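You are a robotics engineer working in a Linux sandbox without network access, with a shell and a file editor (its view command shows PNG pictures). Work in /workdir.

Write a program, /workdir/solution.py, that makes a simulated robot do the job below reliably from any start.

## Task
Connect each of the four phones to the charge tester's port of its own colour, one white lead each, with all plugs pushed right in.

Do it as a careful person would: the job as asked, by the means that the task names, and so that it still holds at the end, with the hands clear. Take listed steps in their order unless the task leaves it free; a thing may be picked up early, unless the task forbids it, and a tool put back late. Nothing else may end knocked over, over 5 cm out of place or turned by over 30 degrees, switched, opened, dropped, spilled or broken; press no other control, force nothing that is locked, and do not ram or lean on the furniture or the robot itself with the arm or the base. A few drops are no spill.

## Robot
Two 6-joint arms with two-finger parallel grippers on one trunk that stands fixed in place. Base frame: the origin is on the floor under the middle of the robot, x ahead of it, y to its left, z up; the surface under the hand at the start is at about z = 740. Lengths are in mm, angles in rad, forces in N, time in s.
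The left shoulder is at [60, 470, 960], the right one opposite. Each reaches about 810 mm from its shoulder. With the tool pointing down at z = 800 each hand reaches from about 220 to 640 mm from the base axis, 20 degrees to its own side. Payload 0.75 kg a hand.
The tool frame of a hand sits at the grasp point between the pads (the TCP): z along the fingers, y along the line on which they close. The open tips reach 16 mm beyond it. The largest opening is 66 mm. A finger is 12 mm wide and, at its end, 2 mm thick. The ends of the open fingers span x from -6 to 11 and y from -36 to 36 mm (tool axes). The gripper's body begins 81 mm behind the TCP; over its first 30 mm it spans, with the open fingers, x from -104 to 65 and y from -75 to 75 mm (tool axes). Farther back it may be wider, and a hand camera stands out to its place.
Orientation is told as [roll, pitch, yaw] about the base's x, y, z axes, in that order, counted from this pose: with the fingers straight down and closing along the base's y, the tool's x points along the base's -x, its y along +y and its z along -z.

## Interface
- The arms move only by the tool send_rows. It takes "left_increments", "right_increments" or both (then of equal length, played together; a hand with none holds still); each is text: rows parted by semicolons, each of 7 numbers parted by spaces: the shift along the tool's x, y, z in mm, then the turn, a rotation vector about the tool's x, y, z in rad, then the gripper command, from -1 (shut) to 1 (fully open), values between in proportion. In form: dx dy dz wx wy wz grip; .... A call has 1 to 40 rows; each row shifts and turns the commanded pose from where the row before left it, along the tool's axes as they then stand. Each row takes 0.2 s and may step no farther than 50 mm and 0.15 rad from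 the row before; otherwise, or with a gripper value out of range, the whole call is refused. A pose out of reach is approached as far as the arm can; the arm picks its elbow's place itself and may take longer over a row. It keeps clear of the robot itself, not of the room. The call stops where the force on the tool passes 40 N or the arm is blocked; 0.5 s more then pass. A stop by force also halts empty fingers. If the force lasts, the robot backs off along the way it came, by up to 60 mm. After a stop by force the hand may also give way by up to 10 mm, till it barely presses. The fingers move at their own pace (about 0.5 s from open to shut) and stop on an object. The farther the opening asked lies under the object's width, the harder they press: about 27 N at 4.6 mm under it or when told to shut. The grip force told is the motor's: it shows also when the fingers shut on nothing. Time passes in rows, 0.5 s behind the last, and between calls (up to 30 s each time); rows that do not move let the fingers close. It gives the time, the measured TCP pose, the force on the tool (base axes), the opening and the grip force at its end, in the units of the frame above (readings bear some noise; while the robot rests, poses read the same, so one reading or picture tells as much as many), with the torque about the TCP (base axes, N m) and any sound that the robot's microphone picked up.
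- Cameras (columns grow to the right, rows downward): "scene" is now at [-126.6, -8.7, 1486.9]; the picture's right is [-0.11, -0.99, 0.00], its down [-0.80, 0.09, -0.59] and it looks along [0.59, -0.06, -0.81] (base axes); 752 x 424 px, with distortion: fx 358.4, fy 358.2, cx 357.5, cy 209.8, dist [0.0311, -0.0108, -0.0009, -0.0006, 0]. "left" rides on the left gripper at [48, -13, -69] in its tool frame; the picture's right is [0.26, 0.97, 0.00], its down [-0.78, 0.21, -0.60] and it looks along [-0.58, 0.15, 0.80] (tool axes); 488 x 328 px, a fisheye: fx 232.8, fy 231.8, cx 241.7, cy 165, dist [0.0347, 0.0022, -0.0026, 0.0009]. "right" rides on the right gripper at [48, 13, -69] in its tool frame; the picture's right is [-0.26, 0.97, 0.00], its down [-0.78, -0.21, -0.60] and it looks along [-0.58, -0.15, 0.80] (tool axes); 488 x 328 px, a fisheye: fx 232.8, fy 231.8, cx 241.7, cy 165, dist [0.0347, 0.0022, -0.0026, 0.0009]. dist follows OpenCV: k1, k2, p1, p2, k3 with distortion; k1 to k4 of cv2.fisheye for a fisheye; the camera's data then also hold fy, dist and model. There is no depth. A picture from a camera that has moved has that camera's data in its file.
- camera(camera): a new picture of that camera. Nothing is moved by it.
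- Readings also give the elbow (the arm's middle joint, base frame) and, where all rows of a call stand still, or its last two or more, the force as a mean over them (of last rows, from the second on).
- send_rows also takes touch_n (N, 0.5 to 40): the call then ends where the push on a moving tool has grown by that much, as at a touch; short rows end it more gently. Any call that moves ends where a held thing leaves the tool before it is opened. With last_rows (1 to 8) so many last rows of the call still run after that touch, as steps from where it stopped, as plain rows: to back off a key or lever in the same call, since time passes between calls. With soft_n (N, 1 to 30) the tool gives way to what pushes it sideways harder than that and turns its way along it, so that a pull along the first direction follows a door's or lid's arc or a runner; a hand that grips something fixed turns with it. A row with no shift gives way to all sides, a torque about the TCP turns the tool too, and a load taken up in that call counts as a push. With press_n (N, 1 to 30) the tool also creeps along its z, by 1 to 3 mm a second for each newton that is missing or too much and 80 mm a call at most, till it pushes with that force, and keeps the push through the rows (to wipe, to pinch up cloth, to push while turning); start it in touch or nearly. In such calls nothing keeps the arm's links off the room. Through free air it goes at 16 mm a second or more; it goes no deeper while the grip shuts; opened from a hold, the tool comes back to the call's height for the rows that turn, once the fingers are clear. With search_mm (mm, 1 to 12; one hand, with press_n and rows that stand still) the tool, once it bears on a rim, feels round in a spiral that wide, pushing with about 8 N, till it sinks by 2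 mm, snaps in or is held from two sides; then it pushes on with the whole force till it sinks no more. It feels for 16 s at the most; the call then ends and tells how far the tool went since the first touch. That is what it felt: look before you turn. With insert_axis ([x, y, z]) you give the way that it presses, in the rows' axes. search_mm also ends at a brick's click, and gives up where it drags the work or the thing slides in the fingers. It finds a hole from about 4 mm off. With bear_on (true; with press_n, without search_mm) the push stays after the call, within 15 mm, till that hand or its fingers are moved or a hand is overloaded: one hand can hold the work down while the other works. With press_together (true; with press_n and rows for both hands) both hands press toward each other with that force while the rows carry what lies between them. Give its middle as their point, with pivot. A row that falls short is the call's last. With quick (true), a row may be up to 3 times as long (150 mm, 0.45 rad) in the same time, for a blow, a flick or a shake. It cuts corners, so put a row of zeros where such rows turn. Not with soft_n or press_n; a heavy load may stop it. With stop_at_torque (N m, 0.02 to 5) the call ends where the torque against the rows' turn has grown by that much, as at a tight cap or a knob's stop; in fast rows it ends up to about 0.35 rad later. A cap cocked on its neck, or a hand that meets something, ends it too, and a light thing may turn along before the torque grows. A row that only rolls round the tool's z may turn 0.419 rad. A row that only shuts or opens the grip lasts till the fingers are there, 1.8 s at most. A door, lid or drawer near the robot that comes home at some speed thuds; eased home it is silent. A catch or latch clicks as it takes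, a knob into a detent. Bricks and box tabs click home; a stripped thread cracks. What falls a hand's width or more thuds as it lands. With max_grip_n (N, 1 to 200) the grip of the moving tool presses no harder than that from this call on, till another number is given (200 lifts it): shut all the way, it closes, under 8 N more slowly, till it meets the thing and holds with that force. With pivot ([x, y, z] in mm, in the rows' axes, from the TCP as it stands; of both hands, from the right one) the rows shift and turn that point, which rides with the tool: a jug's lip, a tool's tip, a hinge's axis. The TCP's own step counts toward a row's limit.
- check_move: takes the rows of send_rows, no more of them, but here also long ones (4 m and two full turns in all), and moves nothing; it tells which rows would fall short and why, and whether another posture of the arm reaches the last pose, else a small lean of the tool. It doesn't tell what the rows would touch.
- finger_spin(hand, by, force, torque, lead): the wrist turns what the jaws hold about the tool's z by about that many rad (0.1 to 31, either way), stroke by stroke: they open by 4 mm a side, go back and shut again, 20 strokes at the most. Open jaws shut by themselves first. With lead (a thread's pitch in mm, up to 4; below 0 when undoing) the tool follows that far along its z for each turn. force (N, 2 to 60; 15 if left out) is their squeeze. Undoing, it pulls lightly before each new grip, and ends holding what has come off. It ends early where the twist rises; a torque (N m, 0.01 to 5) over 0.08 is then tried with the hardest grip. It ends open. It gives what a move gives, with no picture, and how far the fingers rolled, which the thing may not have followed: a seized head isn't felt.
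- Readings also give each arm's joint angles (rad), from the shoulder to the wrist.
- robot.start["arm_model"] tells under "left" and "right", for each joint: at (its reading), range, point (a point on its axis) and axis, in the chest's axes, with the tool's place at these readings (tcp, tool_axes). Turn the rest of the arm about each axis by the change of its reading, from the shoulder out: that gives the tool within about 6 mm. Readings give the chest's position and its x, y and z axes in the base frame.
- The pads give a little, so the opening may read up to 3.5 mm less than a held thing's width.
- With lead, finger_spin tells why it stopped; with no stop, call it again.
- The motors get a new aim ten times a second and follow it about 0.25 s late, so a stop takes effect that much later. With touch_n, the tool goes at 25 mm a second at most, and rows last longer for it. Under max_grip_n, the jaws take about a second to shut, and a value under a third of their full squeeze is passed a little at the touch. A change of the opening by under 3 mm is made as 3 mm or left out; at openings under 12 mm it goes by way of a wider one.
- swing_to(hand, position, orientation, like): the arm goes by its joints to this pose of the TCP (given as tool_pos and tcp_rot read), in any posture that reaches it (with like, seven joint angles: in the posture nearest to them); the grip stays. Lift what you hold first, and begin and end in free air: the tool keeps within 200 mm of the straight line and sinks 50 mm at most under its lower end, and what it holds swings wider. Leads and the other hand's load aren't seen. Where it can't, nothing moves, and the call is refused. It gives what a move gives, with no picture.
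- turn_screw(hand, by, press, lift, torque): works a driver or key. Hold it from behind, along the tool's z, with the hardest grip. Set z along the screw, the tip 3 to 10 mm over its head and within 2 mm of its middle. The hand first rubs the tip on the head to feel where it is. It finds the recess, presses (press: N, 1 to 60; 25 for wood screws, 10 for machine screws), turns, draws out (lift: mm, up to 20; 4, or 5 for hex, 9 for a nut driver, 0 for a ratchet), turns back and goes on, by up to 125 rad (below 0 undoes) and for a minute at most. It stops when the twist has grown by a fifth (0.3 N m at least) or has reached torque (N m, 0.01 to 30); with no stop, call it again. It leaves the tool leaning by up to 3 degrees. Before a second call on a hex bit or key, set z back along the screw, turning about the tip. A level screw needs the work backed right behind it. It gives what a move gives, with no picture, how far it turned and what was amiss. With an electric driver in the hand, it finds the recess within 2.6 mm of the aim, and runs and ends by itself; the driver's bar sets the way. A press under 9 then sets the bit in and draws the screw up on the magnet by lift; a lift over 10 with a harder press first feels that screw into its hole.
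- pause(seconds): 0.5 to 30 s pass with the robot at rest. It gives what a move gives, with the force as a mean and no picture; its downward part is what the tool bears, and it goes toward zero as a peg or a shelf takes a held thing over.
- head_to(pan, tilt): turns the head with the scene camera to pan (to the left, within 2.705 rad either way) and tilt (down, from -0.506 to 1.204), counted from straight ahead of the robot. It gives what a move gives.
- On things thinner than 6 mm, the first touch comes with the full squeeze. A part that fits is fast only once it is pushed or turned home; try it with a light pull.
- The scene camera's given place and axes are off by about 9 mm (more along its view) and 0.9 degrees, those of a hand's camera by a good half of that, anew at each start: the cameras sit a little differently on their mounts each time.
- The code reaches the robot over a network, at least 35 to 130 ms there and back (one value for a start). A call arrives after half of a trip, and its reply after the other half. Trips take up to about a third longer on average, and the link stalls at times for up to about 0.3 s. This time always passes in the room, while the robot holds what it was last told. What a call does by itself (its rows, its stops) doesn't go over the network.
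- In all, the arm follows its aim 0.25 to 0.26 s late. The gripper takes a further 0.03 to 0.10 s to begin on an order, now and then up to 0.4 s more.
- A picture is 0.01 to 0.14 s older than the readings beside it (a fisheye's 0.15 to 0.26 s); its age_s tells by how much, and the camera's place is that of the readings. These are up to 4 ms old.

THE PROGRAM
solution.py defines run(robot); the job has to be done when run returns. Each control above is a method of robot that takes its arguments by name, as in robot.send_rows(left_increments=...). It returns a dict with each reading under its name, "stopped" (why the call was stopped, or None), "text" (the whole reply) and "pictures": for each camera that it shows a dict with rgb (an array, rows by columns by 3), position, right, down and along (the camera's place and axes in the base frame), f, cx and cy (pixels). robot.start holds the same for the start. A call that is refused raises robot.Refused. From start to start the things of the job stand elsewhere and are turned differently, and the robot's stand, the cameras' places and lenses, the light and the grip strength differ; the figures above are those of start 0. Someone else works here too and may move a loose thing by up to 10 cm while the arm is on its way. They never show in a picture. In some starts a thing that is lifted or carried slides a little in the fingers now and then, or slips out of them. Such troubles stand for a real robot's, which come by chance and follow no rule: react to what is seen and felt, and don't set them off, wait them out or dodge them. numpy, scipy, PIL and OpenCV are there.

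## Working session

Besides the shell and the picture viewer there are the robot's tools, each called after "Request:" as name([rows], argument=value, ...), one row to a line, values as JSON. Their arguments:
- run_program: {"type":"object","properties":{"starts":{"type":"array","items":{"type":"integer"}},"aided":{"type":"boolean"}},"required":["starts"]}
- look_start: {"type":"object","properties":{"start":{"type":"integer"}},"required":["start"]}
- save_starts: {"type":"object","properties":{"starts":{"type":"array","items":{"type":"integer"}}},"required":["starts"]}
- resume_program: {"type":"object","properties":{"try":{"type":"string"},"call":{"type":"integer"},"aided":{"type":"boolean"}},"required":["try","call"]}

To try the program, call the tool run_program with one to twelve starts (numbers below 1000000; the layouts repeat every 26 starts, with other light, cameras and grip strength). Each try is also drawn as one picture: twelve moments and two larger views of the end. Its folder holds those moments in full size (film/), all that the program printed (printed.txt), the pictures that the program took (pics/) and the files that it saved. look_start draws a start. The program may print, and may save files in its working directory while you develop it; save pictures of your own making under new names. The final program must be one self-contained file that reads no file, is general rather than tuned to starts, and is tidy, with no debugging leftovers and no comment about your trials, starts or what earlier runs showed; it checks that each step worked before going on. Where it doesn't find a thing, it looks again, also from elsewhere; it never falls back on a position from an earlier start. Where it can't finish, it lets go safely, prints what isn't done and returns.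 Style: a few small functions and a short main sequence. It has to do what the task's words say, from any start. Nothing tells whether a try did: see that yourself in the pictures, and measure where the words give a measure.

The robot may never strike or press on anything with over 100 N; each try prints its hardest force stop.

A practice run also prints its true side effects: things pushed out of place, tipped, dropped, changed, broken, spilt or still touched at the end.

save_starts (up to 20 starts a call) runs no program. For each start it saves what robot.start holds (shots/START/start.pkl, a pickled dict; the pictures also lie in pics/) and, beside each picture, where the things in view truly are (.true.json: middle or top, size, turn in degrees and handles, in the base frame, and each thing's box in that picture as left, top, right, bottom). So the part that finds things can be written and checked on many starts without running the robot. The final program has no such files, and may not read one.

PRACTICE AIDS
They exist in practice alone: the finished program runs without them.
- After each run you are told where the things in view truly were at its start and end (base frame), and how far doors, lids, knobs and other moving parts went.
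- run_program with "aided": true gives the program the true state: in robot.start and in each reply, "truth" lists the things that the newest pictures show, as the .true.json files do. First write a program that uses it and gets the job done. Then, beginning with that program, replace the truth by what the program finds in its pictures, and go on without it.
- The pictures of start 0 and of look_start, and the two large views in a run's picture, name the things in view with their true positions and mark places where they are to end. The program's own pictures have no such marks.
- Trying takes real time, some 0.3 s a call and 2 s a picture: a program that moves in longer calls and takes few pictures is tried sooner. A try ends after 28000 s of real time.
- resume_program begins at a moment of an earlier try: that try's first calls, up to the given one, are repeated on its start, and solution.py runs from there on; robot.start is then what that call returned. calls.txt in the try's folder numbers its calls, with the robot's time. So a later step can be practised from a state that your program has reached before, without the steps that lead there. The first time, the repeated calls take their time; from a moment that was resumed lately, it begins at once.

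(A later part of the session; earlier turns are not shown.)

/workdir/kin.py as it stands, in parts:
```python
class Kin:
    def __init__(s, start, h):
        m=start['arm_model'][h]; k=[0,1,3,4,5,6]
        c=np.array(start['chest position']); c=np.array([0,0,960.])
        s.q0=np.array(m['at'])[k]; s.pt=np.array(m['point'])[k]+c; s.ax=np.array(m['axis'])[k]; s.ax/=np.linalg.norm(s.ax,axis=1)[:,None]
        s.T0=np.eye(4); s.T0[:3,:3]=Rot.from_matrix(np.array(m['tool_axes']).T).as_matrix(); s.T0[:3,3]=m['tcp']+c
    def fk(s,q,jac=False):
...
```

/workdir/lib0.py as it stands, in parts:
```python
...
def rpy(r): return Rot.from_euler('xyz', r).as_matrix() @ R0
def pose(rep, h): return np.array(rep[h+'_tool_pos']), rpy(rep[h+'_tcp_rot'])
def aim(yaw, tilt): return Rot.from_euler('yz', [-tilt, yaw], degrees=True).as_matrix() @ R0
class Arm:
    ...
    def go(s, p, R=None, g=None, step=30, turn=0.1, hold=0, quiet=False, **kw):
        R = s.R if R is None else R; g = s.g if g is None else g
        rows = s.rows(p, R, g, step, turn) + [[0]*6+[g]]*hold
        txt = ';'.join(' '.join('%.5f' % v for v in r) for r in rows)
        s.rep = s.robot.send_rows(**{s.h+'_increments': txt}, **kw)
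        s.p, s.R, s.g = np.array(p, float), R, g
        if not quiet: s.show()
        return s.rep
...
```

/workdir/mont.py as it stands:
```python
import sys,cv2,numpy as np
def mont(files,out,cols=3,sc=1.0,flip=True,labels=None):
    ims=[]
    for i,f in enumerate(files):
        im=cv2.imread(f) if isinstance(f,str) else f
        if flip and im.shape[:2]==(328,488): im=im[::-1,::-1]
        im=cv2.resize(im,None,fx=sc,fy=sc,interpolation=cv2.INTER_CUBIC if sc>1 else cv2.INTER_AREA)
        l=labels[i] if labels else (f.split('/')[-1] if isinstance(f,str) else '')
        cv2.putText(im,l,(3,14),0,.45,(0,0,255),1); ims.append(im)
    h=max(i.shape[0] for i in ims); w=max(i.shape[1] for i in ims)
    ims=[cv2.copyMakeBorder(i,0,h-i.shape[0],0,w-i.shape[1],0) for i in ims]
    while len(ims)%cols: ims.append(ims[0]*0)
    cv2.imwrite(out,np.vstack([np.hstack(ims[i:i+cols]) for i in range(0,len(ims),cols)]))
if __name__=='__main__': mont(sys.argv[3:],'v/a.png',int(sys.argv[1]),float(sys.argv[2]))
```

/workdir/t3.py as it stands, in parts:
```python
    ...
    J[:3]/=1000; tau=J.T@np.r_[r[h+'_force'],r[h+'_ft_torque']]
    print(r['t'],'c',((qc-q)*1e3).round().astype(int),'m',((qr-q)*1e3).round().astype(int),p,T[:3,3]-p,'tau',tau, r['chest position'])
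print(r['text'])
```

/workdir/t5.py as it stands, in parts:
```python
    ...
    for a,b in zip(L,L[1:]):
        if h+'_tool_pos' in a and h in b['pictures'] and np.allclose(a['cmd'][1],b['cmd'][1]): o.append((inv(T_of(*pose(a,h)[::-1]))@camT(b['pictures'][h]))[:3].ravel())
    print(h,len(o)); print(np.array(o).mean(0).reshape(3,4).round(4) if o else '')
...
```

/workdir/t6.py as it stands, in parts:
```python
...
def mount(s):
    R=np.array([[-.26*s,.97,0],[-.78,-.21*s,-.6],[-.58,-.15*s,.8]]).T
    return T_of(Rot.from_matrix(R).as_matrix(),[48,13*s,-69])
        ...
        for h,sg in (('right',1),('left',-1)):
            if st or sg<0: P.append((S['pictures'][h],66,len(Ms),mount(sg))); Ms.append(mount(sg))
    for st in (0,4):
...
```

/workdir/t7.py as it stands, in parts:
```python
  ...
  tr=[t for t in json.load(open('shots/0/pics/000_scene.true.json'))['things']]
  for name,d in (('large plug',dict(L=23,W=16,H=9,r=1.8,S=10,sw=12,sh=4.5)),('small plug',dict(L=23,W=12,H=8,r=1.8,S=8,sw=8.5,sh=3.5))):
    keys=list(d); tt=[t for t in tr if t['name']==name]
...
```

View /workdir/v/a.png

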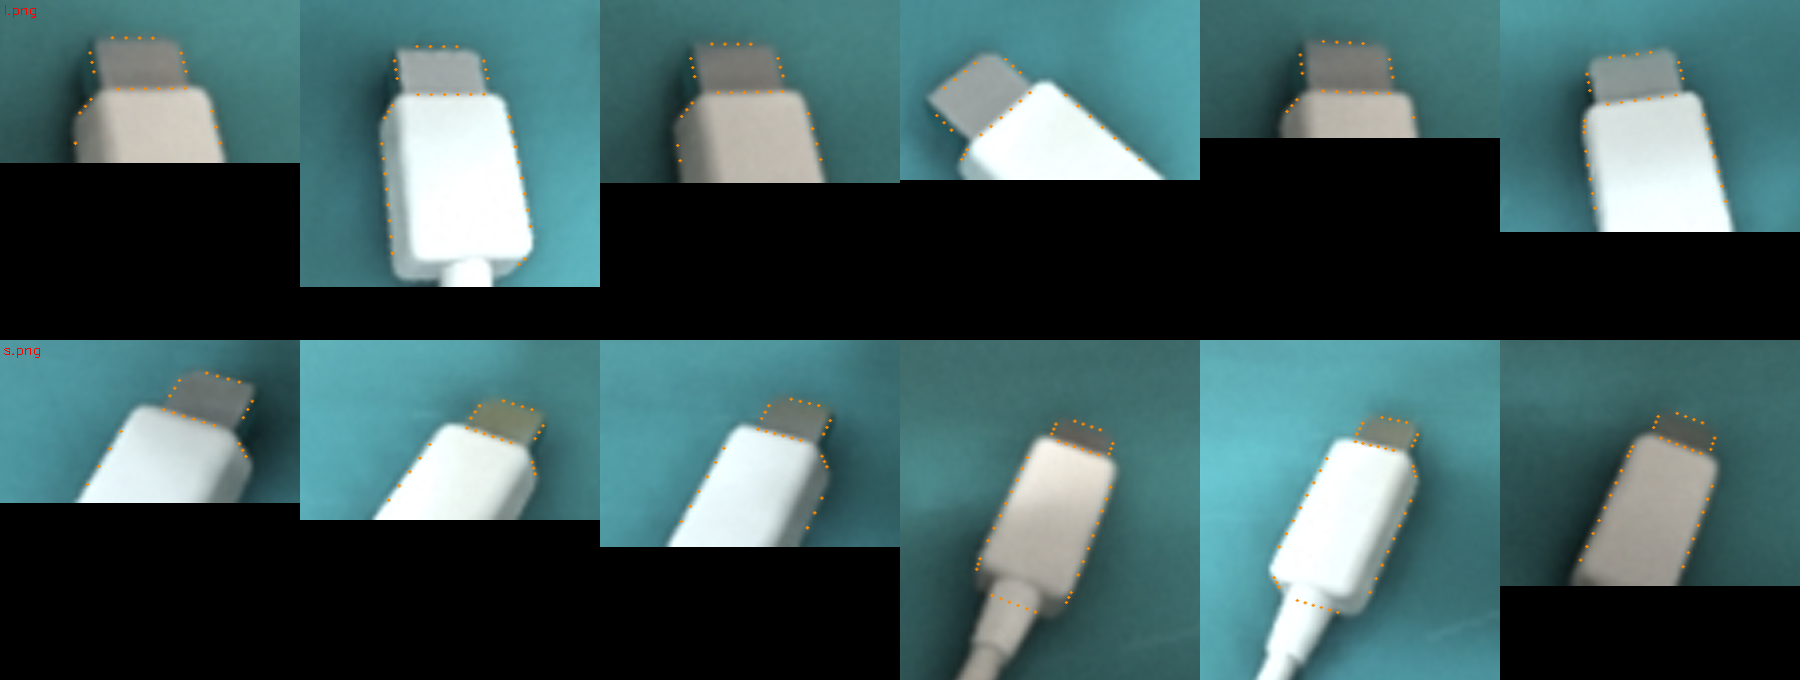

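```bash
cd /workdir; cat > core.py <<'E'
import cv2
import numpy as np
from numpy.linalg import inv, norm
from scipy.spatial.transform import Rotation

X, Y, Z = np.eye(3)
DOWN = np.diag([-1.0, 1.0, -1.0])


# ---------------------------------------------------------------- geometry

def frame(place=(0, 0, 0), axes=np.eye(3)):
    pose = np.eye(4)
    pose[:3, :3], pose[:3, 3] = axes, place
    return pose


def twist(v):
    return frame(v[:3], cv2.Rodrigues(np.array(v[3:6], float))[0])


def untwist(pose):
    return np.r_[pose[:3, 3], Rotation.from_matrix(pose[:3, :3]).as_rotvec()]


def level(place, yaw=0.0):
    return twist([*place, 0, 0, yaw])


def heading(pose):
    return np.arctan2(pose[1, 0], pose[0, 0])


def carry(pose, points):
    return np.asarray(points) @ pose[:3, :3].T + pose[:3, 3]


def gap(pose, goal):
    """Shift and turn, in the outer axes, that lead from pose to goal."""
    return np.r_[goal[:3, 3] - pose[:3, 3], Rotation.from_matrix(goal[:3, :3] @ pose[:3, :3].T).as_rotvec()]


def leaning(place, yaw, tilt):
    """Hand pose with the middle of the fingertips at place, leaning back by tilt."""
    return level(place, yaw) @ twist([0, 0, 0, 0, -tilt, 0]) @ frame(axes=DOWN) @ frame(-PAD)


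# ---------------------------------------------------------------- pictures

class View:
    """One picture with its lens; pose is the camera's place in the frame of the work."""

    def __init__(self, shot):
        self.shot = shot
        self.rgb = shot['rgb'].astype(np.float32)
        self.fisheye = shot['model'] == 'fisheye'
        axes = np.column_stack([shot['right'], shot['down'], shot['along']])
        self.pose = frame(shot['position'], Rotation.from_matrix(axes).as_matrix())

    def project(self, p):
        s, k = self.shot, self.shot['dist']
        if self.fisheye:
            r = np.hypot(p[..., 0], p[..., 1]) + 1e-9
            t = np.arctan2(r, p[..., 2])
            scale = t * np.polyval([*k[::-1], 1], t * t) / r
            x, y = p[..., 0] * scale, p[..., 1] * scale
        else:
            a, b = p[..., 0] / p[..., 2], p[..., 1] / p[..., 2]
            r = a * a + b * b
            scale = np.polyval([k[4], k[1], k[0], 1], r)
            x = a * scale + 2 * k[2] * a * b + k[3] * (r + 2 * a * a)
            y = b * scale + 2 * k[3] * a * b + k[2] * (r + 2 * b * b)
        return np.stack([x * s['f'] + s['cx'], y * s['fy'] + s['cy']], -1)

    def inside(self, uv):
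        h, w = self.rgb.shape[:2]
        return (uv > 3).all(-1) & (uv[..., 0] < w - 4) & (uv[..., 1] < h - 4)


def sample(image, uv):
    flat = uv.reshape(-1, 2).astype(np.float32)
    rows = np.resize(flat, (len(flat) // 1000 + 1, 1000, 2))
    out = cv2.remap(image, rows, None, cv2.INTER_LINEAR, borderMode=cv2.BORDER_REPLICATE)
    return out.reshape(-1, *image.shape[2:])[:len(flat)].reshape(uv.shape[:-1] + image.shape[2:])


# ---------------------------------------------------------------- outlines of the things
# An outline is an array of edge points. Each row holds the place, the edge's direction, the way
# inward, the side from which it shows, the change of colour inward and how exact that must be.

SHADE = dict(red=(200, 50, 45), green=(40, 150, 70), blue=(35, 80, 190), yellow=(210, 185, 50),
             front=(170, 180, 178), top=(235, 238, 235), dark=(40, 42, 46), mat=(75, 155, 160),
             display=(105, 120, 105), light=(110, 170, 170), white=(175, 130, 135), steel=(135, 125, 130))
PAD = np.array([4.3, 0.0, 16.0])


def edge(a, b, count, inner, outer, inward, facing, strict=0.7):
    a, b = np.array(a, float), np.array(b, float)
    change = np.subtract(SHADE[inner], SHADE[outer])
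    rest = np.r_[(b - a) / norm(b - a), inward, facing, change / norm(change), strict]
    return np.c_[a + np.outer((np.arange(count) + 0.5) / count, b - a), np.tile(rest, (count, 1))]


def panel(mid, u, v, size, corner, counts, inner, outer):
    hu, hv, facing = size[0] / 2, size[1] / 2, np.cross(v, u)
    edges = []
    for s in (-1, 1):
        a, b = mid + s * hv * v, mid + s * hu * u
        edges += [edge(a - (hu - corner) * u, a + (hu - corner) * u, counts[0], inner, outer, -s * v, facing),
                  edge(b - (hv - corner) * v, b + (hv - corner) * v, counts[1], inner, outer, -s * u, facing)]
    return edges


TESTER_PORTS = dict(red=69, yellow=23, green=-23, blue=-69)
PHONES = dict(red=245, green=153, yellow=-153, blue=-245)


def bench_outline():
    """Tester, phones and cradles; the origin is on the table under the middle of the tester's front."""
    edges = [edge([109, -90, 62.1], [109, 90, 62.1], 20, 'top', 'mat', -X, Z)]
    for colour, y in TESTER_PORTS.items():
        edges += panel(np.array([0, y, 32.1]), Y, Z, (37.3, 27.2), 4, (10, 5), colour, 'front')
        edges += panel(np.array([0, y, 32]), Y, Z, (13, 5.3), 1, (6, 3), 'dark', colour)
        edges += panel(np.array([15.3, y, 62.1]), Y, X, (36.9, 21.5), 3, (8, 5), colour, 'top')
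        edges += panel(np.array([52.7, y, 62.1]), Y, X, (36.6, 30), 3, (8, 5), 'display', 'top')
    for colour, y in PHONES.items():
        edges += panel(np.array([68, y, 36]), Y, X, (60.6, 128.6), 8, (14, 16), 'dark', colour)
        edges += panel(np.array([0, y, 29]), Y, Z, (9.3, 4.2), 1, (5, 2), 'dark', colour)
        edges += [edge([0, y - 13, 22], [0, y + 13, 22], 6, colour, 'dark', Z, -X)]
        edges += [edge([12, y + s * 34, 36], [124, y + s * 34, 36], 16, colour, 'dark', -s * Y, -s * Y) for s in (-1, 1)]
    edges += [edge([-5.4, y - 85, 0], [-5.4, y + 85, 0], 30, 'dark', 'mat', Z, -X) for y in (-199, 199)]
    return np.vstack(edges)


def finger_outline(width):
    edges = []
    for s in (-1, 1):
        rear, front = np.array([9.1, s * width / 2, 16]), np.array([-0.6, s * width / 2, 16])
        up_front, up_rear = np.array([-0.349, s * 0.096, -1]), np.array([0.208, s * 0.419, -1])
        outer = rear + s * 2.24 * Y
        edges += [edge(front + 2 * up_front, front + 48 * up_front, 24, 'dark', 'light', X + s * Y, -Z),
                  edge(rear - 1.5 * X, front + 1.5 * X, 6, 'dark', 'light', s * Y - Z, -Z),
                  edge(outer + 2 * up_rear, outer + 30 * up_rear, 16, 'dark', 'light', -X, -Z)]
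    return np.vstack(edges)


def finger_mask(view, mount, width):
    """Pixels that the fingers may cover."""
    mask = np.zeros(view.rgb.shape[:2], np.uint8)
    corners = np.array([[9.1, 0, 16], [-0.6, 0, 16], [9.1, 2.2, 16], [-0.6, 2.2, 16], [-25, 6.7, -54], [-25, 32, -54],
                        [20, 5, -36], [20, 26, -36], [20, 6.7, -54], [20, 32, -54]])
    pairs = np.linspace(corners[:, None], corners[None], 6).reshape(-1, 3)
    for s in (-1, 1):
        uv = view.project(carry(inv(mount), (pairs + Y * width / 2) * [1, s, 1]))
        cv2.fillConvexPoly(mask, cv2.convexHull(uv.round().astype(np.int32)), 1)
    return cv2.dilate(mask, np.ones((3, 3), np.uint8))


PLUGS = dict(large=dict(body=(24, 16, 9), shell=(9, 12.4, 4.6)), small=dict(body=(24, 12, 8), shell=(7, 8.5, 3.4)))


def plug_outline(kind, eye):
    """Outline of a plug as seen from eye; the origin is where the shell leaves the body."""
    radius, size, edges = 1.8, np.array(PLUGS[kind]['body']), []
    half, axes = size / 2 - radius, np.eye(3)
    for a, count in enumerate((10, 8, 3)):
        i, j = (a + 1) % 3, (a + 2) % 3
        for si, sj in ((1, 1), (1, -1), (-1, 1), (-1, -1)):
            core = si * half[i] * axes[i] + sj * half[j] * axes[j] - X * size[0] / 2
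            sight = (eye - core) * (1 - axes[a])
            rise, sight = radius / norm(sight), sight / norm(sight)
            for s in (-1, 1):
                n = sight * rise + s * np.cross(axes[a], sight) * np.sqrt(1 - rise ** 2)
                if min(n[i] * si, n[j] * sj) >= 0:
                    mid, span = core + radius * n, 0.9 * half[a] * axes[a]
                    edges.append(edge(mid - span, mid + span, count, 'white', 'mat', -n, sight, 0))
    length, width, height = PLUGS[kind]['shell']
    tip = np.array([length - 0.6, 0, height / 2 - 0.3])
    edges.append(edge(tip - 0.3 * width * Y, tip + 0.3 * width * Y, 5, 'steel', 'mat', -X, Z, 0.5))
    return np.vstack(edges)


# ---------------------------------------------------------------- fitting outlines to pictures

def lay(view, pose, outline, mask=None):
    """Pixels and inward normals of the edge points that show, for a thing at pose in the camera's frame."""
    points, axes = carry(pose, outline[:, :3]), pose[:3, :3].T
    uv = view.project(points)
    along = view.project(points + 0.1 * outline[:, 3:6] @ axes) - uv
    inward = view.project(points + 0.1 * outline[:, 6:9] @ axes) - uv
    normal = along[:, ::-1] * [-1, 1] / (norm(along, axis=1, keepdims=True) + 1e-12)
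    normal *= np.sign((normal * inward).sum(1, keepdims=True))
    shows = (outline[:, 9:12] @ axes * points).sum(1) < -0.12 * norm(points, axis=1)
    shows &= view.inside(uv) & (points[:, 2] > 15)
    if mask is not None:
        shows &= sample(mask, uv) == 0
    return outline[shows], uv[shows], normal[shows]


def contrast(change, outline):
    along = (change * outline[..., 12:15]).sum(-1)
    return along * (along > outline[..., 15] * norm(change, axis=-1))


def seek_edges(view, outline, uv, normal, reach):
    """Offset along each normal to the edge of the expected colours, and whether there is one."""
    steps = np.arange(-reach - 1, reach + 1.01, 0.5)
    profile = sample(view.rgb, uv[:, None] + steps[:, None] * normal[:, None])
    slope, steps = (profile[:, 4:] - profile[:, :-4]) / 2, steps[2:-2]
    strength, plain = contrast(slope, outline[:, None]), (slope * outline[:, None, 12:15]).sum(-1)
    best = np.argmax(strength * np.exp(-0.5 * (steps / reach) ** 2), 1).clip(1, len(steps) - 2)
    left, mid, right = (plain[np.arange(len(best)), best + k] for k in (-1, 0, 1))
    offset = steps[best] + 0.5 * np.clip(0.5 * (left - right) / np.minimum(left - 2 * mid + right, -1e-6), -1, 1)
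    return offset, (strength[np.arange(len(best)), best] > 5) & (abs(offset) < reach - 0.6)


def best_guess(view, guesses, outline, mask=None, blur=1.5):
    """The one among many nearby poses under which the outline meets the most contrast."""
    outline, _, normal = lay(view, guesses[len(guesses) // 2], outline, mask)
    uv = view.project(np.einsum('gij,nj->gni', guesses[:, :3, :3], outline[:, :3]) + guesses[:, None, :3, 3])
    image = cv2.GaussianBlur(view.rgb, (0, 0), blur)
    change = sample(image, uv + blur * normal) - sample(image, uv - blur * normal)
    return guesses[np.minimum(contrast(change, outline), 40).sum(1).argmax()]


def grid(*spans):
    """All twists within +-span in each part; a span is (extent, step)."""
    axes = [np.arange(-round(extent / step), round(extent / step) + 1) * step for extent, step in spans]
    v = np.stack(np.meshgrid(*axes, indexing='ij'), -1).reshape(-1, 6)
    poses = np.tile(np.eye(4), (len(v), 1, 1))
    poses[:, :3, 3], poses[:, :3, :3] = v[:, :3], Rotation.from_rotvec(v[:, 3:]).as_matrix()
    return poses


def fit(view, outline, prior, spread, first=None, mask=None, reaches=(4, 3, 2, 2)):
    """Pose of a thing in the camera's frame, near prior with the covariance spread (in the thing's axes).

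    Gives the pose, its covariance, the share of the edge points in view that fit, and their number.
    """
    pose, weight = prior if first is None else first, inv(spread)
    for reach in reaches:
        edges, uv, normal = lay(view, pose, outline, mask)
        if len(edges) < 8:
            return prior, spread, 0.0, 0
        offset, found = seek_edges(view, edges, uv, normal, reach)
        target = (uv * normal).sum(1) + offset
        for _ in range(4):
            def across(p):
                return (view.project(carry(p, edges[:, :3])) * normal).sum(1)
            now = across(pose)
            slope = np.stack([across(pose @ nudge) - now for nudge in NUDGES], 1) / 1e-5
            miss = target - now
            trust = found / (1 + (4 * miss / reach) ** 2) ** 2 / (reach / 3) ** 2
            hessian = slope.T @ (slope * trust[:, None]) + weight
            pose = pose @ twist(np.linalg.solve(hessian, slope.T @ (trust * miss) - weight @ untwist(inv(prior) @ pose)))
    good = found & (abs(miss) < 0.7)
    return pose, inv(hessian), good.mean(), good.sum()


NUDGES = [twist(1e-5 * v) for v in np.eye(6)]
BENCH = bench_outline()
STILL = (0, 1)


# ---------------------------------------------------------------- the arms

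class Arm:
    """One arm with its camera. A Kalman filter learns from each picture how the readings differ from the truth.

    Its state is the bench's place and yaw (4), the joints' offsets (6) and what remains at the hand (6).
    """

    def __init__(self, robot, side, bench):
        self.robot, self.side, self.sign = robot, side, 1 if side == 'left' else -1
        model, real = robot.start['arm_model'][side], [0, 1, 3, 4, 5, 6]
        chest = np.array(robot.start['chest position'])
        self.zero, self.limits = np.array(model['at'])[real], np.array(model['range'])[real]
        self.points, axes = np.array(model['point'])[real] + chest, np.array(model['axis'])[real]
        self.axes = axes / norm(axes, axis=1, keepdims=True)
        self.home = frame(model['tcp'] + chest, Rotation.from_matrix(np.transpose(model['tool_axes'])).as_matrix())
        self.q, self.grip = self.zero, 1.0
        self.read(robot.start)
        self.command = self.reading
        self.mount = inv(self.reading) @ View(robot.start['pictures'][side]).pose
        self.state = np.r_[bench[:3, 3], heading(bench), np.zeros(12)]
        self.spread = np.diag(np.r_[15, 15, 5, 0.03, 0.015, 0.015, 0.015, 0.06, 0.03, 0.1, 2, 2, 2, [0.01] * 3] ** 2)
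        self.seen_at = self.q

    def read(self, reply):
        self.reply = reply
        turn = Rotation.from_euler('xyz', reply[self.side + '_tcp_rot']).as_matrix()
        self.reading = frame(reply[self.side + '_tool_pos'], turn @ DOWN)
        self.q = self.solve(self.reading)
        self.width, self.force = reply[self.side + '_width'], np.array(reply[self.side + '_force'])

    def forward(self, q):
        """Tool pose at the joint angles q, and its Jacobian."""
        pose, axes, points = np.eye(4), [], []
        for axis, point, angle in zip(self.axes, self.points, q - self.zero):
            axes.append(pose[:3, :3] @ axis)
            points.append(carry(pose, point))
            turn = cv2.Rodrigues(axis * angle)[0]
            pose = pose @ frame(point - turn @ point, turn)
        pose = pose @ self.home
        return pose, np.vstack([np.cross(axes, pose[:3, 3] - points).T, np.transpose(axes)])

    def solve(self, goal):
        q = self.q
        for _ in range(40):
            pose, jacobian = self.forward(q)
            step = np.linalg.lstsq(jacobian, gap(pose, goal), rcond=None)[0]
            q = np.clip(q + step * min(1, 0.25 / (abs(step).max() + 1e-12)), *self.limits.T)
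            if abs(step).max() < 1e-6:
                break
        return q

    def hand(self, state=None):
        """True pose of the hand in the bench's frame."""
        s = self.state if state is None else state
        return inv(level(s[:3], s[3])) @ self.forward(self.q + s[4:10])[0] @ twist(s[10:])

    def joints_for(self, hand):
        s = self.state
        return self.solve(level(s[:3], s[3]) @ hand @ inv(twist(s[10:]))) - s[4:10]

    def send(self, goals, hold=0, step=25.0, turn=0.1, **options):
        """Leads the commanded pose through the goals on straight lines."""
        poses = [self.command]
        for goal in goals:
            start, way = poses[-1], gap(poses[-1], goal)
            count = int(max(norm(way[:3]) / step, norm(way[3:]) / turn)) + 1
            poses += [frame(start[:3, 3] + t * way[:3], twist(t * way)[:3, :3] @ start[:3, :3])
                      for t in np.arange(1, count + 1) / count]
        poses += [poses[-1]] * hold
        for first in range(0, len(poses) - 1, 40):
            part = poses[first:first + 41]
            rows = [[*untwist(inv(a) @ b), self.grip] for a, b in zip(part, part[1:])]
            text = '; '.join(' '.join(f'{v:.6f}' for v in row) for row in rows)
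            self.read(self.robot.send_rows(**{self.side + '_increments': text}, **options))
            self.command = part[-1]
            if self.reply['stopped']:
                self.command = self.reading
                return False
        return True

    def move(self, *hands, **options):
        return self.send([self.forward(self.joints_for(hand))[0] for hand in hands], **options)

    def settle(self, hand, within=0.8, tries=8):
        """Corrects the command until the joints, which stick, have brought the fingertips to the pose."""
        for i in range(tries):
            miss = gap(self.hand() @ frame(PAD), hand @ frame(PAD))
            debug('settle', miss[:3], np.degrees(miss[3:]), ((self.solve(self.command) - self.q) * 1e3).round(), ((self.joints_for(hand) - self.q) * 1e3).round())
            if norm(miss[:3]) < within and norm(miss[3:]) < 0.02:
                return True
            self.send([self.forward(self.solve(self.command) + self.joints_for(hand) - self.q)[0]])
        return False

    def open(self, width):
        self.grip = width / 33 - 1
        self.send([], hold=3)

    def picture(self):
        return View(self.robot.camera(camera=self.side)['pictures'][self.side])

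    def calibrate(self, view):
        """Finds the camera's true seat on the hand from the outline of the fingers."""
        fingers, nominal = finger_outline(self.width), inv(self.mount)
        first = best_guess(view, grid((9, 0.75), (9, 0.75), (21, 1.5), STILL, STILL, STILL) @ nominal, fingers)
        pose, _, share, _ = fit(view, fingers, nominal, np.diag([6, 6, 6, 0.005, 0.005, 0.005]) ** 2, first)
        self.mount = inv(pose)
        return share

    def look(self, search=0.0, hidden=None):
        """Takes a picture and updates the filter from the bench's outline in it."""
        view = self.picture()
        moved = min(norm(self.q - self.seen_at), 0.5)
        self.spread[10:, 10:] += np.diag(np.repeat([0.15 + moved, 0.0005 + 0.004 * moved], 3) ** 2)
        self.seen_at = self.q
        before = self.hand()
        slope = np.stack([untwist(self.hand(self.state + 1e-6 * v) @ inv(before)) for v in np.eye(16)], 1) / -1e-6
        spread = slope @ self.spread @ slope.T
        prior, mask = inv(before @ self.mount), finger_mask(view, self.mount, self.width)
        first = prior
        if search:
            turns = grid(STILL, STILL, STILL, (search, 0.01), (search, 0.01), (search, 0.035))
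            first = best_guess(view, turns @ prior, BENCH[::4], mask, 2.0)
        pose, after, share, count = fit(view, BENCH, prior, spread, first, mask, (8, 6, 4, 3, 2, 2) if search else (3, 2, 2))
        debug(self.side, 'look', round(share, 2), count, gap(before @ frame(PAD), inv(self.mount @ pose) @ frame(PAD)) * [1, 1, 1, 57, 57, 57])
        view.good = share > 0.45 and count > 25
        if view.good:
            gain = self.spread @ slope.T @ inv(spread)
            self.spread -= gain @ (spread - after) @ gain.T
            self.state = self.state + gain @ untwist(inv(prior) @ pose)
            self.state[10:] = untwist(twist(self.state[10:]) @ inv(self.hand()) @ inv(self.mount @ pose))
        view.pose, view.mask = self.hand() @ self.mount, mask
        return view
E
cat > dbg.py <<'E'
import pickle
np.set_printoptions(precision=2, suppress=True, linewidth=170)
LOG=open('dbg.txt','w')
def debug(*a): print(*a,file=LOG,flush=True)
NPIC=[0]
def overlay(view,name,*things,s=2,mask=True):
    im=cv2.resize(view.shot['rgb'][...,::-1],None,fx=s,fy=s,interpolation=cv2.INTER_CUBIC)
    m=getattr(view,'mask',None)
    for k,(pose,outline) in enumerate(things):
        e,uv,n=lay(view,inv(view.pose)@pose,outline,m if k==0 else None)
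        for u in uv: cv2.circle(im,tuple(int(x) for x in ((u+.5)*s-.5)*16),12,((255,0,255),(0,0,255),(0,255,0))[min(k,2)],-1,cv2.LINE_AA,4)
    if m is not None and mask:
        for c in cv2.findContours(m,cv2.RETR_LIST,cv2.CHAIN_APPROX_NONE)[0]: cv2.polylines(im,[c*s+s//2],True,(0,120,120))
    NPIC[0]+=1
    cv2.imwrite(f'o{NPIC[0]:03d}_{name}.jpg',im[::-1,::-1] if view.fisheye else im,[1,92])
E
cat > solution.py <<'E'
exec(open('/workdir/core.py').read()); exec(open('/workdir/dbg.py').read())
def fit_plug(view,kind,pose,sd,first=None):
    for i in range(2):
        out=plug_outline(kind,(inv(pose if first is None else first)@view.pose)[:3,3])
        p,cov,share,n=fit(view,out,inv(view.pose)@pose,np.diag(sd)**2,None if first is None else inv(view.pose)@first,reaches=(6,4) if i==0 else (3,2,2))
        first=view.pose@p
    debug('plug',kind,round(share,2),n,untwist(inv(pose)@first)*[1,1,1,57,57,57],np.sqrt(np.diag(cov))*[1,1,1,57,57,57])
    overlay(view,kind,(np.eye(4),BENCH),(first,out))
    return first
def run(robot):
    bench=frame([478,-25,740]); tilt=np.radians(27)
    L,R=Arm(robot,'left',bench),Arm(robot,'right',bench)
    for a in (L,R): debug(a.calibrate(View(robot.start['pictures'][a.side])),a.mount[:3,3])
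    L.move(leaning([-120,330,160],0,tilt))
    a=R
    for p,y,t,s in (([-70,-110,130],0,.2,.18),([-50,-200,70],0,tilt,.03),([-40,-50,50],0,tilt,.02)):
        a.move(leaning(p,y,t),hold=2); v=a.look(s); overlay(v,'cal',(np.eye(4),BENCH))
    debug(a.state)
    for kind,xy,yaw,port in (('large',(379,-249),21,[0,-69,32]),('small',(413,-343),21,[0,-245,29])):
        H=PLUGS[kind]['body'][2]; S=PLUGS[kind]['shell'][0]
        if kind=='small':
            t=min((t for t in a.reply['truth'] if t['name']=='small plug'),key=lambda t:norm(np.subtract(t['centre'][:2],xy))); debug(t); xy=t['centre'][:2]; yaw=t['yaw']+90
        plug=level([xy[0]-478,xy[1]+25,H/2],np.radians(yaw))@frame(12.5*X)
        hold=leaning([-13,0,-H/2+4.0],0,tilt)
        a.grip=32/33-1
        a.move(frame([-20,0,60])@plug@hold,frame(22*Z)@plug@hold,hold=2); v=a.look()
        plug=fit_plug(v,kind,plug,[3,3,.7,.02,.03,.1])
        a.settle(frame(10*Z)@plug@hold,1.5); a.send([],hold=1); v=a.look()
        plug=fit_plug(v,kind,plug,[1,1,.7,.02,.03,.05])
        a.settle(plug@hold,.8); a.send([],hold=1); v=a.look()
        plug=fit_plug(v,kind,plug,[1,1,.5,.02,.03,.05])
        a.open(0); debug('closed',a.width,a.reply['right_gripper_force']); v=a.look()
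        plug=fit_plug(v,kind,plug,[1,1,.5,.02,.03,.05]); held=inv(a.hand())@plug; debug('held',untwist(hold@held)*[1,1,1,57,57,57])
        a.move(frame(45*Z)@a.hand(),hold=2,step=15); v=a.look()
        plug=fit_plug(v,kind,a.hand()@held,[1,.4,.5,.01,.05,.01]); held=inv(a.hand())@plug
        a.move(frame(port)@frame([-S-30,0,15])@inv(held),frame(port)@frame([-S-15,0,0])@inv(held),hold=2,step=15); v=a.look()
        plug=fit_plug(v,kind,a.hand()@held,[1,.4,.5,.01,.05,.01])
        a.settle(frame(port)@frame([-S-4,0,0])@inv(held),.6); a.send([],hold=1); v=a.look()
        plug=fit_plug(v,kind,a.hand()@held,[1,.4,.5,.01,.05,.01]); debug('tip',carry(a.hand()@held,S*X)-port)
        axis=a.hand()[:3,:3].T@X
        a.send([],hold=5,press_n=20,search_mm=3,insert_axis=[float(x) for x in axis]); debug(a.reply['text']); debug('shoulder',carry(a.hand()@held,0*X)-port)
        v=a.look(); plug=fit_plug(v,kind,a.hand()@held,[1,.4,.5,.01,.05,.01]); debug('shoulder',carry(a.hand()@held,0*X)-port)
        a.open(28); v=a.look(); plug=fit_plug(v,kind,plug,[2,.4,.5,.01,.05,.01]); debug('shoulder',plug[:3,3]-port)
        a.move(frame([-5,0,30])@a.hand(),hold=2); v=a.look(); plug=fit_plug(v,kind,plug,[2,.4,.5,.01,.05,.01]); debug('shoulder',plug[:3,3]-port)
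        a.move(leaning([-60,-250,130],0,.1),hold=2); overlay(a.look(),'over',(np.eye(4),BENCH))
E
```

```text
(no output)
```

Request:
run_program(starts=[0], aided=true)

```text
start 0: the program ran to its end; ended at 78 s after 72 calls; force stops 0; side effects: none; picture: runs/007_start0/film.png
truly, at the start (base frame, mm): charging lead middle [255.0, 112.0, 742.0]; small plug middle [352.0, 166.0, 744.0], turned -88.0 degrees; large plug middle [357.0, 66.0, 744.0], turned -88.0 degrees; charging lead middle [312.0, -8.0, 743.0]; small plug middle [423.0, -2.0, 744.0], turned -114.0 degrees; large plug middle [384.0, -94.0, 744.0], turned -113.0 degrees; charging lead middle [284.0, -80.0, 742.0]; small plug middle [377.0, -140.0, 744.0], turned -96.0 degrees; large plug middle [389.0, -41.0, 744.0], turned -96.0 degrees; charging lead middle [303.0, -331.0, 742.0]; small plug middle [413.0, -343.0, 744.0], turned -69.0 degrees; large plug middle [379.0, -249.0, 744.0], turned -69.0 degrees; yellow phone middle [546.0, -178.0, 769.0], turned -90.0 degrees; blue phone middle [546.0, -270.0, 769.0], turned -90.0 degrees; coin motor middle [326.0, -417.0, 753.0], turned -90.0 degrees; phone main board middle [408.0, -435.0, 753.0], turned -90.0 degrees
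truly, at the end (base frame, mm): charging lead middle [255.0, 112.0, 742.0]; small plug middle [352.0, 166.0, 744.0], turned -88.0 degrees; large plug middle [357.0, 66.0, 744.0], turned -88.0 degrees; charging lead middle [312.0, -8.0, 743.0]; small plug middle [423.0, -2.0, 744.0], turned -114.0 degrees; large plug middle [384.0, -94.0, 744.0], turned -113.0 degrees; charging lead middle [284.0, -80.0, 742.0]; small plug middle [377.0, -140.0, 744.0], turned -96.0 degrees; large plug middle [389.0, -41.0, 744.0], turned -96.0 degrees; charging lead middle [373.0, -182.0, 755.0]; small plug middle [465.0, -271.0, 769.0], turned -90.0 degrees; large plug middle [466.0, -94.0, 772.0], turned -90.0 degrees; blue phone middle [546.0, -270.0, 769.0], turned -90.0 degrees; yellow phone middle [546.0, -178.0, 769.0], turned -90.0 degrees; phone main board middle [408.0, -435.0, 753.0], turned -90.0 degrees; coin motor middle [326.0, -417.0, 753.0], turned -90.0 degrees
```

```bash
cd /workdir; D=$(ls -d runs/* | tail -1); grep -v -e '^left_' -e '^chest' -e '^head' $D/dbg.txt | cut -c1-220; ls $D
```

```text
0.9456521739130435 [ 46.03  -9.94 -62.07]
0.9782608695652174 [ 48.    13.42 -70.14]
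right look 0.91 456 [ 2.16 -4.14 -0.35 -2.03  0.66  3.66]
right look 0.9 222 [ 1.16 -0.11 -0.33 -0.21 -0.03 -0.22]
right look 0.91 363 [ 0.31  0.18  0.46  0.11 -0.04  0.02]
[473.95 -26.02 741.29  -0.    -0.    -0.    -0.    -0.     0.02  -0.07  -0.18  -0.08   0.55   0.     0.    -0.  ]
right look 0.66 90 [-0.64  0.31 -0.81  0.02  0.06  0.06]
plug large 0.91 43 [-0.25  0.14 -0.36 -0.17  1.13 -1.04] [0.52 0.15 0.43 0.98 0.88 0.64]
settle [ -0.26  -0.82 -16.79] [-0.62  1.38 -1.16] [ -4.  17.  -1. -52.  -8.  53.] [ -0.  58. -18. -71.  -0.  93.]
settle [0.11 0.09 0.18] [-0.51  0.08  0.17] [ -1.  17.  -6.  13.  -0. -17.] [  3.   0.  -5.  66.   7. -69.]
right look 0.65 65 [ 0.53 -0.    0.15  0.02 -0.02  0.02]
plug large 0.89 42 [ 0.19  0.04 -0.22 -0.14  0.61 -0.06] [0.47 0.14 0.32 0.95 0.7  0.6 ]
settle [-0.76  0.1  -9.31] [-0.7   0.75 -0.15] [ -1.  14.  -5.  32.  -2. -30.] [  3.  32. -13.  -7.   3.  12.]
settle [ 0.4   0.33 -0.24] [-0.29 -0.03  0.23] [  1.  16.  -8.  54.   2. -57.] [  2.   2.  -4.  22.   3. -26.]
right look 0.66 42 [ 0.37  0.09  0.11  0.01 -0.04  0.01]
plug large 0.87 41 [ 0.23  0.16 -0.17 -0.15  0.    0.22] [0.47 0.16 0.28 0.98 0.7  0.62]
closed 14.8 27.2
right look 0.74 73 [ 0.18 -0.05 -0.33 -0.1  -0.02 -0.05]
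plug large 0.7 33 [0.43 0.37 0.18 0.08 0.13 0.41] [0.5  0.19 0.3  0.99 0.68 0.75]
held [ 0.39  0.22  0.07 -0.09 -0.06  0.69]
right look 0.55 131 [-0.19  0.24  0.51  0.05 -0.12  0.1 ]
plug large 0.62 29 [ 0.11 -0.01  0.02  0.02  0.3  -0.01] [0.52 0.16 0.3  0.55 0.85 0.48]
right look 0.73 244 [-0.3  -0.37  0.03 -0.01 -0.02 -0.08]
plug large 0.6 28 [ 0.19  0.01  0.02 -0.   -1.12  0.03] [0.5  0.15 0.29 0.55 1.12 0.45]
settle [12.18  1.99 -4.74] [0.33 0.18 0.3 ] [ -2.  12.  -5.   1. -13.  -1.] [-21.  30. -42.  18.  -7. -39.]
settle [ 0.36 -0.23  0.33] [-0.17  0.18 -0.14] [ -3.  13. -10.   8.  -5.  -8.] [-1.  2. -6.  6.  8. -6.]
right look 0.77 262 [-0.22  0.23 -0.05  0.    0.02 -0.04]
plug large 0.64 30 [ 0.16 -0.02  0.05 -0.01 -1.09 -0.01] [0.5  0.15 0.29 0.54 0.97 0.46]
tip [-3.59  1.34 -0.02]
t: 33.8
right_tool_pos: [458.1, -90.3, 787.7]
right_tcp_rot: [0.05, -0.428, -0.071]
right_force: [-2.6, -1.7, 2.5]
right_mean force: [-12.05, -4.77, 4.22]
right_ft_torque: [0.09, -0.03, 0.0]
right_width: 14.8
right_gripper_force: 27.0
right_joint angles: [0.873, 0.735, 0.0, 1.454, -0.485, 0.712, 1.264]
right_elbow: [217.9, -281.9, 1143.1]
right joints allow a turn about the tool's z of: [1.745, -4.189]
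the right tool went since the first touch: [9.6, -1.3, 0.5]
heard: snap
stopped in row 5 (right hand): it sank and bears again, or is held from two sides; the commanded pose is now the measured one
shoulder [ 0.06  0.68 -0.76]
right look 0.74 270 [ 0.14 -0.16  0.    0.04  0.15 -0.03]
plug large 0.55 26 [ 0.47  0.02  0.38  0.03 -1.9  -0.03] [0.53 0.17 0.33 0.55 1.75 0.5 ]
shoulder [ 0.2   0.52 -0.8 ]
right look 0.7 245 [ 0.12  0.07 -0.2  -0.04  0.01  0.01]
plug large 0.64 30 [-0.18 -0.42  0.28  0.03 -0.82 -0.18] [0.52 0.13 0.32 0.55 1.2  0.48]
shoulder [ 0.53  0.13 -0.15]
right look 0.75 310 [-0.06  0.1   0.06 -0.05 -0.    0.01]
plug large 0.79 37 [-0.17  0.03  0.1   0.06 -0.31 -0.28] [0.47 0.12 0.35 0.55 1.24 0.43]
shoulder [ 0.36  0.15 -0.05]
right look 0.82 300 [ 1.4  -0.31  0.51 -0.15 -0.13  0.07]
{'name': 'small plug', 'centre': [416.0, -332.0, 744.0], 'size': [12.0, 8.0, 40.0], 'yaw': -137.0, 'tilt': 90, 'foot_top_z': [740.0, 748.0]}
right look 0.59 35 [-0.48 -0.33  0.6   0.01  0.08 -0.01]
plug small 0.87 41 [ 0.81 -0.15 -0.12 -0.16 -0.03 -0.2 ] [0.61 0.16 0.52 1.05 1.06 0.68]
settle [  1.25  -1.76 -16.1 ] [-1.04  0.09 -0.33] [  3.  16.  -6. -13.  10.  13.] [  2.  55. -12. -42. -11.  52.]
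settle [-0.4   1.58 -0.39] [-0.09  0.39  0.48] [  5.  18. -11.  -4.  12.  -3.] [  3.   2.  -4.   9.   2. -16.]
settle [-0.05 -0.16  0.07] [-0.03 -0.19 -0.32] [  7.  18. -10.  -7.  14.   7.] [ 1.  0.  0. -3.  2. 10.]
right look 0.49 24 [-0.21 -0.05 -0.16 -0.02  0.01  0.03]
plug small 0.74 35 [ 0.09  0.06  0.25 -0.04 -0.02  0.02] [0.53 0.15 0.39 1.06 0.82 0.6 ]
settle [-0.05 -0.48 -9.69] [-0.08 -0.17 -0.29] [ 6. 18. -9. -8. 13.  7.] [  1.  29.  -1. -28. -16.  40.]
settle [-1.3  -0.71 -1.2 ] [-0.21  0.44  0.06] [  6.  20. -10.  -1.  16.  -2.] [-0.  3. -0.  7.  2. -9.]
settle [-0.36 -0.57  0.71] [-0.01 -0.    0.18] [ 5. 17. -6. -3. 14. -4.] [-1. -4.  4. -2. -1. -2.]
settle [-0.7  -0.65  0.59] [0.08 0.07 0.06] [ 4. 13. -2. -1. 12. -7.] [-1. -4.  4.  1. -2. -3.]
settle [-0.71 -0.46  0.59] [ 0.08  0.07 -0.11] [ 3.  9.  1.  2. 12. -9.] [-1. -3.  3.  3. -0. -2.]
settle [-0.71 -0.42  0.57] [ 0.23  0.06 -0.06] [  1.   5.   6.   5.   8. -11.] [-2. -5.  4.  3. -4. -3.]
settle [ 0.18 -0.47  1.13] [ 0.13 -0.29 -0.47] [ 1.  1.  8.  3.  9. -1.] [-0. -4.  2. -2.  1. 10.]
settle [ 0.44 -0.56  1.03] [ 0.12 -0.37 -0.21] [-0. -3. 11. -4.  8. 10.] [-1. -4.  4. -8. -2. 11.]
right look 0.49 19 [-0.1   0.   -0.22 -0.01 -0.    0.02]
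plug small 0.72 34 [ 0.31  0.02  0.26 -0.02 -0.46  0.23] [0.53 0.16 0.31 1.04 0.94 0.66]
closed 10.9 27.0
right look 0.48 31 [-0.38  0.08 -0.13 -0.08 -0.04 -0.01]
plug small 0.53 25 [-0.47 -1.41 -0.03  0.03 -0.66  0.44] [0.58 0.28 0.34 1.08 0.98 0.83]
held [ 0.79  0.21  1.53  0.07 -1.22  1.  ]
right look 0.77 70 [ 0.32  0.04 -0.01 -0.01  0.06  0.01]
plug small 0.28 13 [ 0.23 -0.06 -0.02 -0.02 -0.43 -0.  ] [0.65 0.22 0.45 0.57 1.84 0.51]
right look 0.77 111 [-0.29 -0.06 -0.33  0.15  0.14 -0.03]
plug small 0.47 22 [-0.02 -0.05  0.06  0.02 -1.02 -0.19] [0.56 0.2  0.35 0.56 1.98 0.46]
settle [12.4  -0.46 -3.92] [-0.89 -0.22 -0.05] [  4.  16.  -7. -31.   7.  31.] [-12.  34. -45.   3.  15. -22.]
settle [-0.1  -2.21 -0.55] [-0.17  0.22  0.05] [ -1.  16.  -5. -24.   7.  17.] [ -5.  -0.   2.   8.   0. -14.]
settle [-2.02 -0.38 -0.77] [-0.    0.32  0.07] [ -1.  14.  -1. -14.   6.   8.] [ 0. -1.  4. 10. -1. -9.]
settle [-1.79  0.57 -0.21] [-0.13  0.08  0.01] [  4.  13.   2. -16.   9.  14.] [ 5. -1.  3. -3.  3.  6.]
settle [-1.69  0.4  -0.22] [-0.03  0.07  0.06] [  7.  11.   6. -18.   9.  18.] [ 3. -2.  4. -2. -0.  4.]
settle [-0.61 -0.27  0.34] [ 0.04  0.2  -0.14] [ 6. 10.  6. -6. 11.  7.] [ -1.  -2.   0.  13.   2. -10.]
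settle [ 1.46 -0.7   1.5 ] [-0.05 -0.21 -0.05] [ 4.  7.  4. -8. 14.  7.] [-2. -2. -2. -3.  2.  0.]
settle [2.41 0.88 1.92] [ 0.28 -0.55  0.01] [  3.   5.   3. -24.   9.  22.] [ -1.  -2.  -2. -15.  -5.  14.]
right look 0.71 90 [0.03 0.05 0.03 0.06 0.06 0.04]
plug small 0.49 23 [-0.27 -0.09 -0.02  0.   -1.28 -0.16] [0.55 0.2  0.35 0.56 2.01 0.47]
tip [-3.57 -0.71 -0.55]
t: 73.7
right_tool_pos: [459.5, -267.4, 784.9]
right_tcp_rot: [0.05, -0.417, -0.07]
right_force: [-4.6, -0.7, 6.1]
right_mean force: [-12.32, -0.49, 4.62]
right_ft_torque: [0.09, -0.09, -0.02]
right_width: 10.9
right_gripper_force: 27.4
right_joint angles: [0.557, 0.464, 0.0, 2.004, -0.595, 0.36, 1.143]
right_elbow: [218.8, -371.2, 1202.0]
right joints allow a turn about the tool's z of: [1.92, -4.189]
the right tool went since the first touch: [6.0, -1.0, -0.4]
heard: snap
stopped in row 5 (right hand): it sank and bears again, or is held from two sides; the commanded pose is now the measured one
shoulder [ 1.56 -0.35 -0.46]
right look 0.73 97 [ 0.18  0.01 -0.09  0.02 -0.01  0.07]
plug small 0.49 23 [ 0.02 -0.11  0.11 -0.   -1.89 -0.06] [0.55 0.21 0.34 0.56 1.21 0.5 ]
shoulder [ 1.74 -0.33 -0.55]
right look 0.66 99 [ 0.06 -0.03 -0.21  0.03  0.03  0.  ]
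plug small 0.74 35 [-0.22 -0.1   0.    0.04 -1.03 -0.27] [0.53 0.13 0.35 0.56 1.13 0.44]
shoulder [ 1.55 -0.54 -0.43]
right look 0.71 123 [ 0.18 -0.04 -0.38 -0.01 -0.02 -0.05]
plug small 0.7 33 [-0.3  -0.02  0.1   0.08  0.88 -0.15] [0.53 0.13 0.41 0.56 1.45 0.45]
shoulder [ 1.25 -0.56 -0.34]
right look 0.75 248 [-0.02  0.05  0.23 -0.05 -0.1   0.03]
calls.txt
dbg.txt
film
film.png
o001_cal.jpg
o002_cal.jpg
o003_cal.jpg
o004_large.jpg
o005_large.jpg
o006_large.jpg
o007_large.jpg
o008_large.jpg
o009_large.jpg
o010_large.jpg
o011_large.jpg
o012_large.jpg
o013_large.jpg
o014_over.jpg
o015_small.jpg
o016_small.jpg
o017_small.jpg
o018_small.jpg
o019_small.jpg
o020_small.jpg
o021_small.jpg
o022_small.jpg
o023_small.jpg
o024_small.jpg
o025_over.jpg
pics
printed.txt
solution.py
```

```bash
cd /workdir; cat > crop.py <<'E'
import sys,glob,cv2
from mont import mont
D=sys.argv[1]; cols=int(sys.argv[2]); mode=sys.argv[3]; fs=[glob.glob(f'{D}/o{int(i):03d}_*')[0] for i in sys.argv[4:]]
ims=[cv2.imread(f) for f in fs]
if mode=='c': ims=[i[240:560,290:690] for i in ims]; sc=1.1
else: sc=float(mode)
mont(ims,'v/a.png',cols,sc,labels=[f.split('/')[-1] for f in fs])
E
python3 crop.py runs/007_start0 4 c 6 7 8 10 11 12 13 17 18 19 20 21 22 23 24 15; cp v/a.png v/b.png; python3 crop.py runs/007_start0 2 0.8 14 25 10 21
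```

```text
(no output)
```

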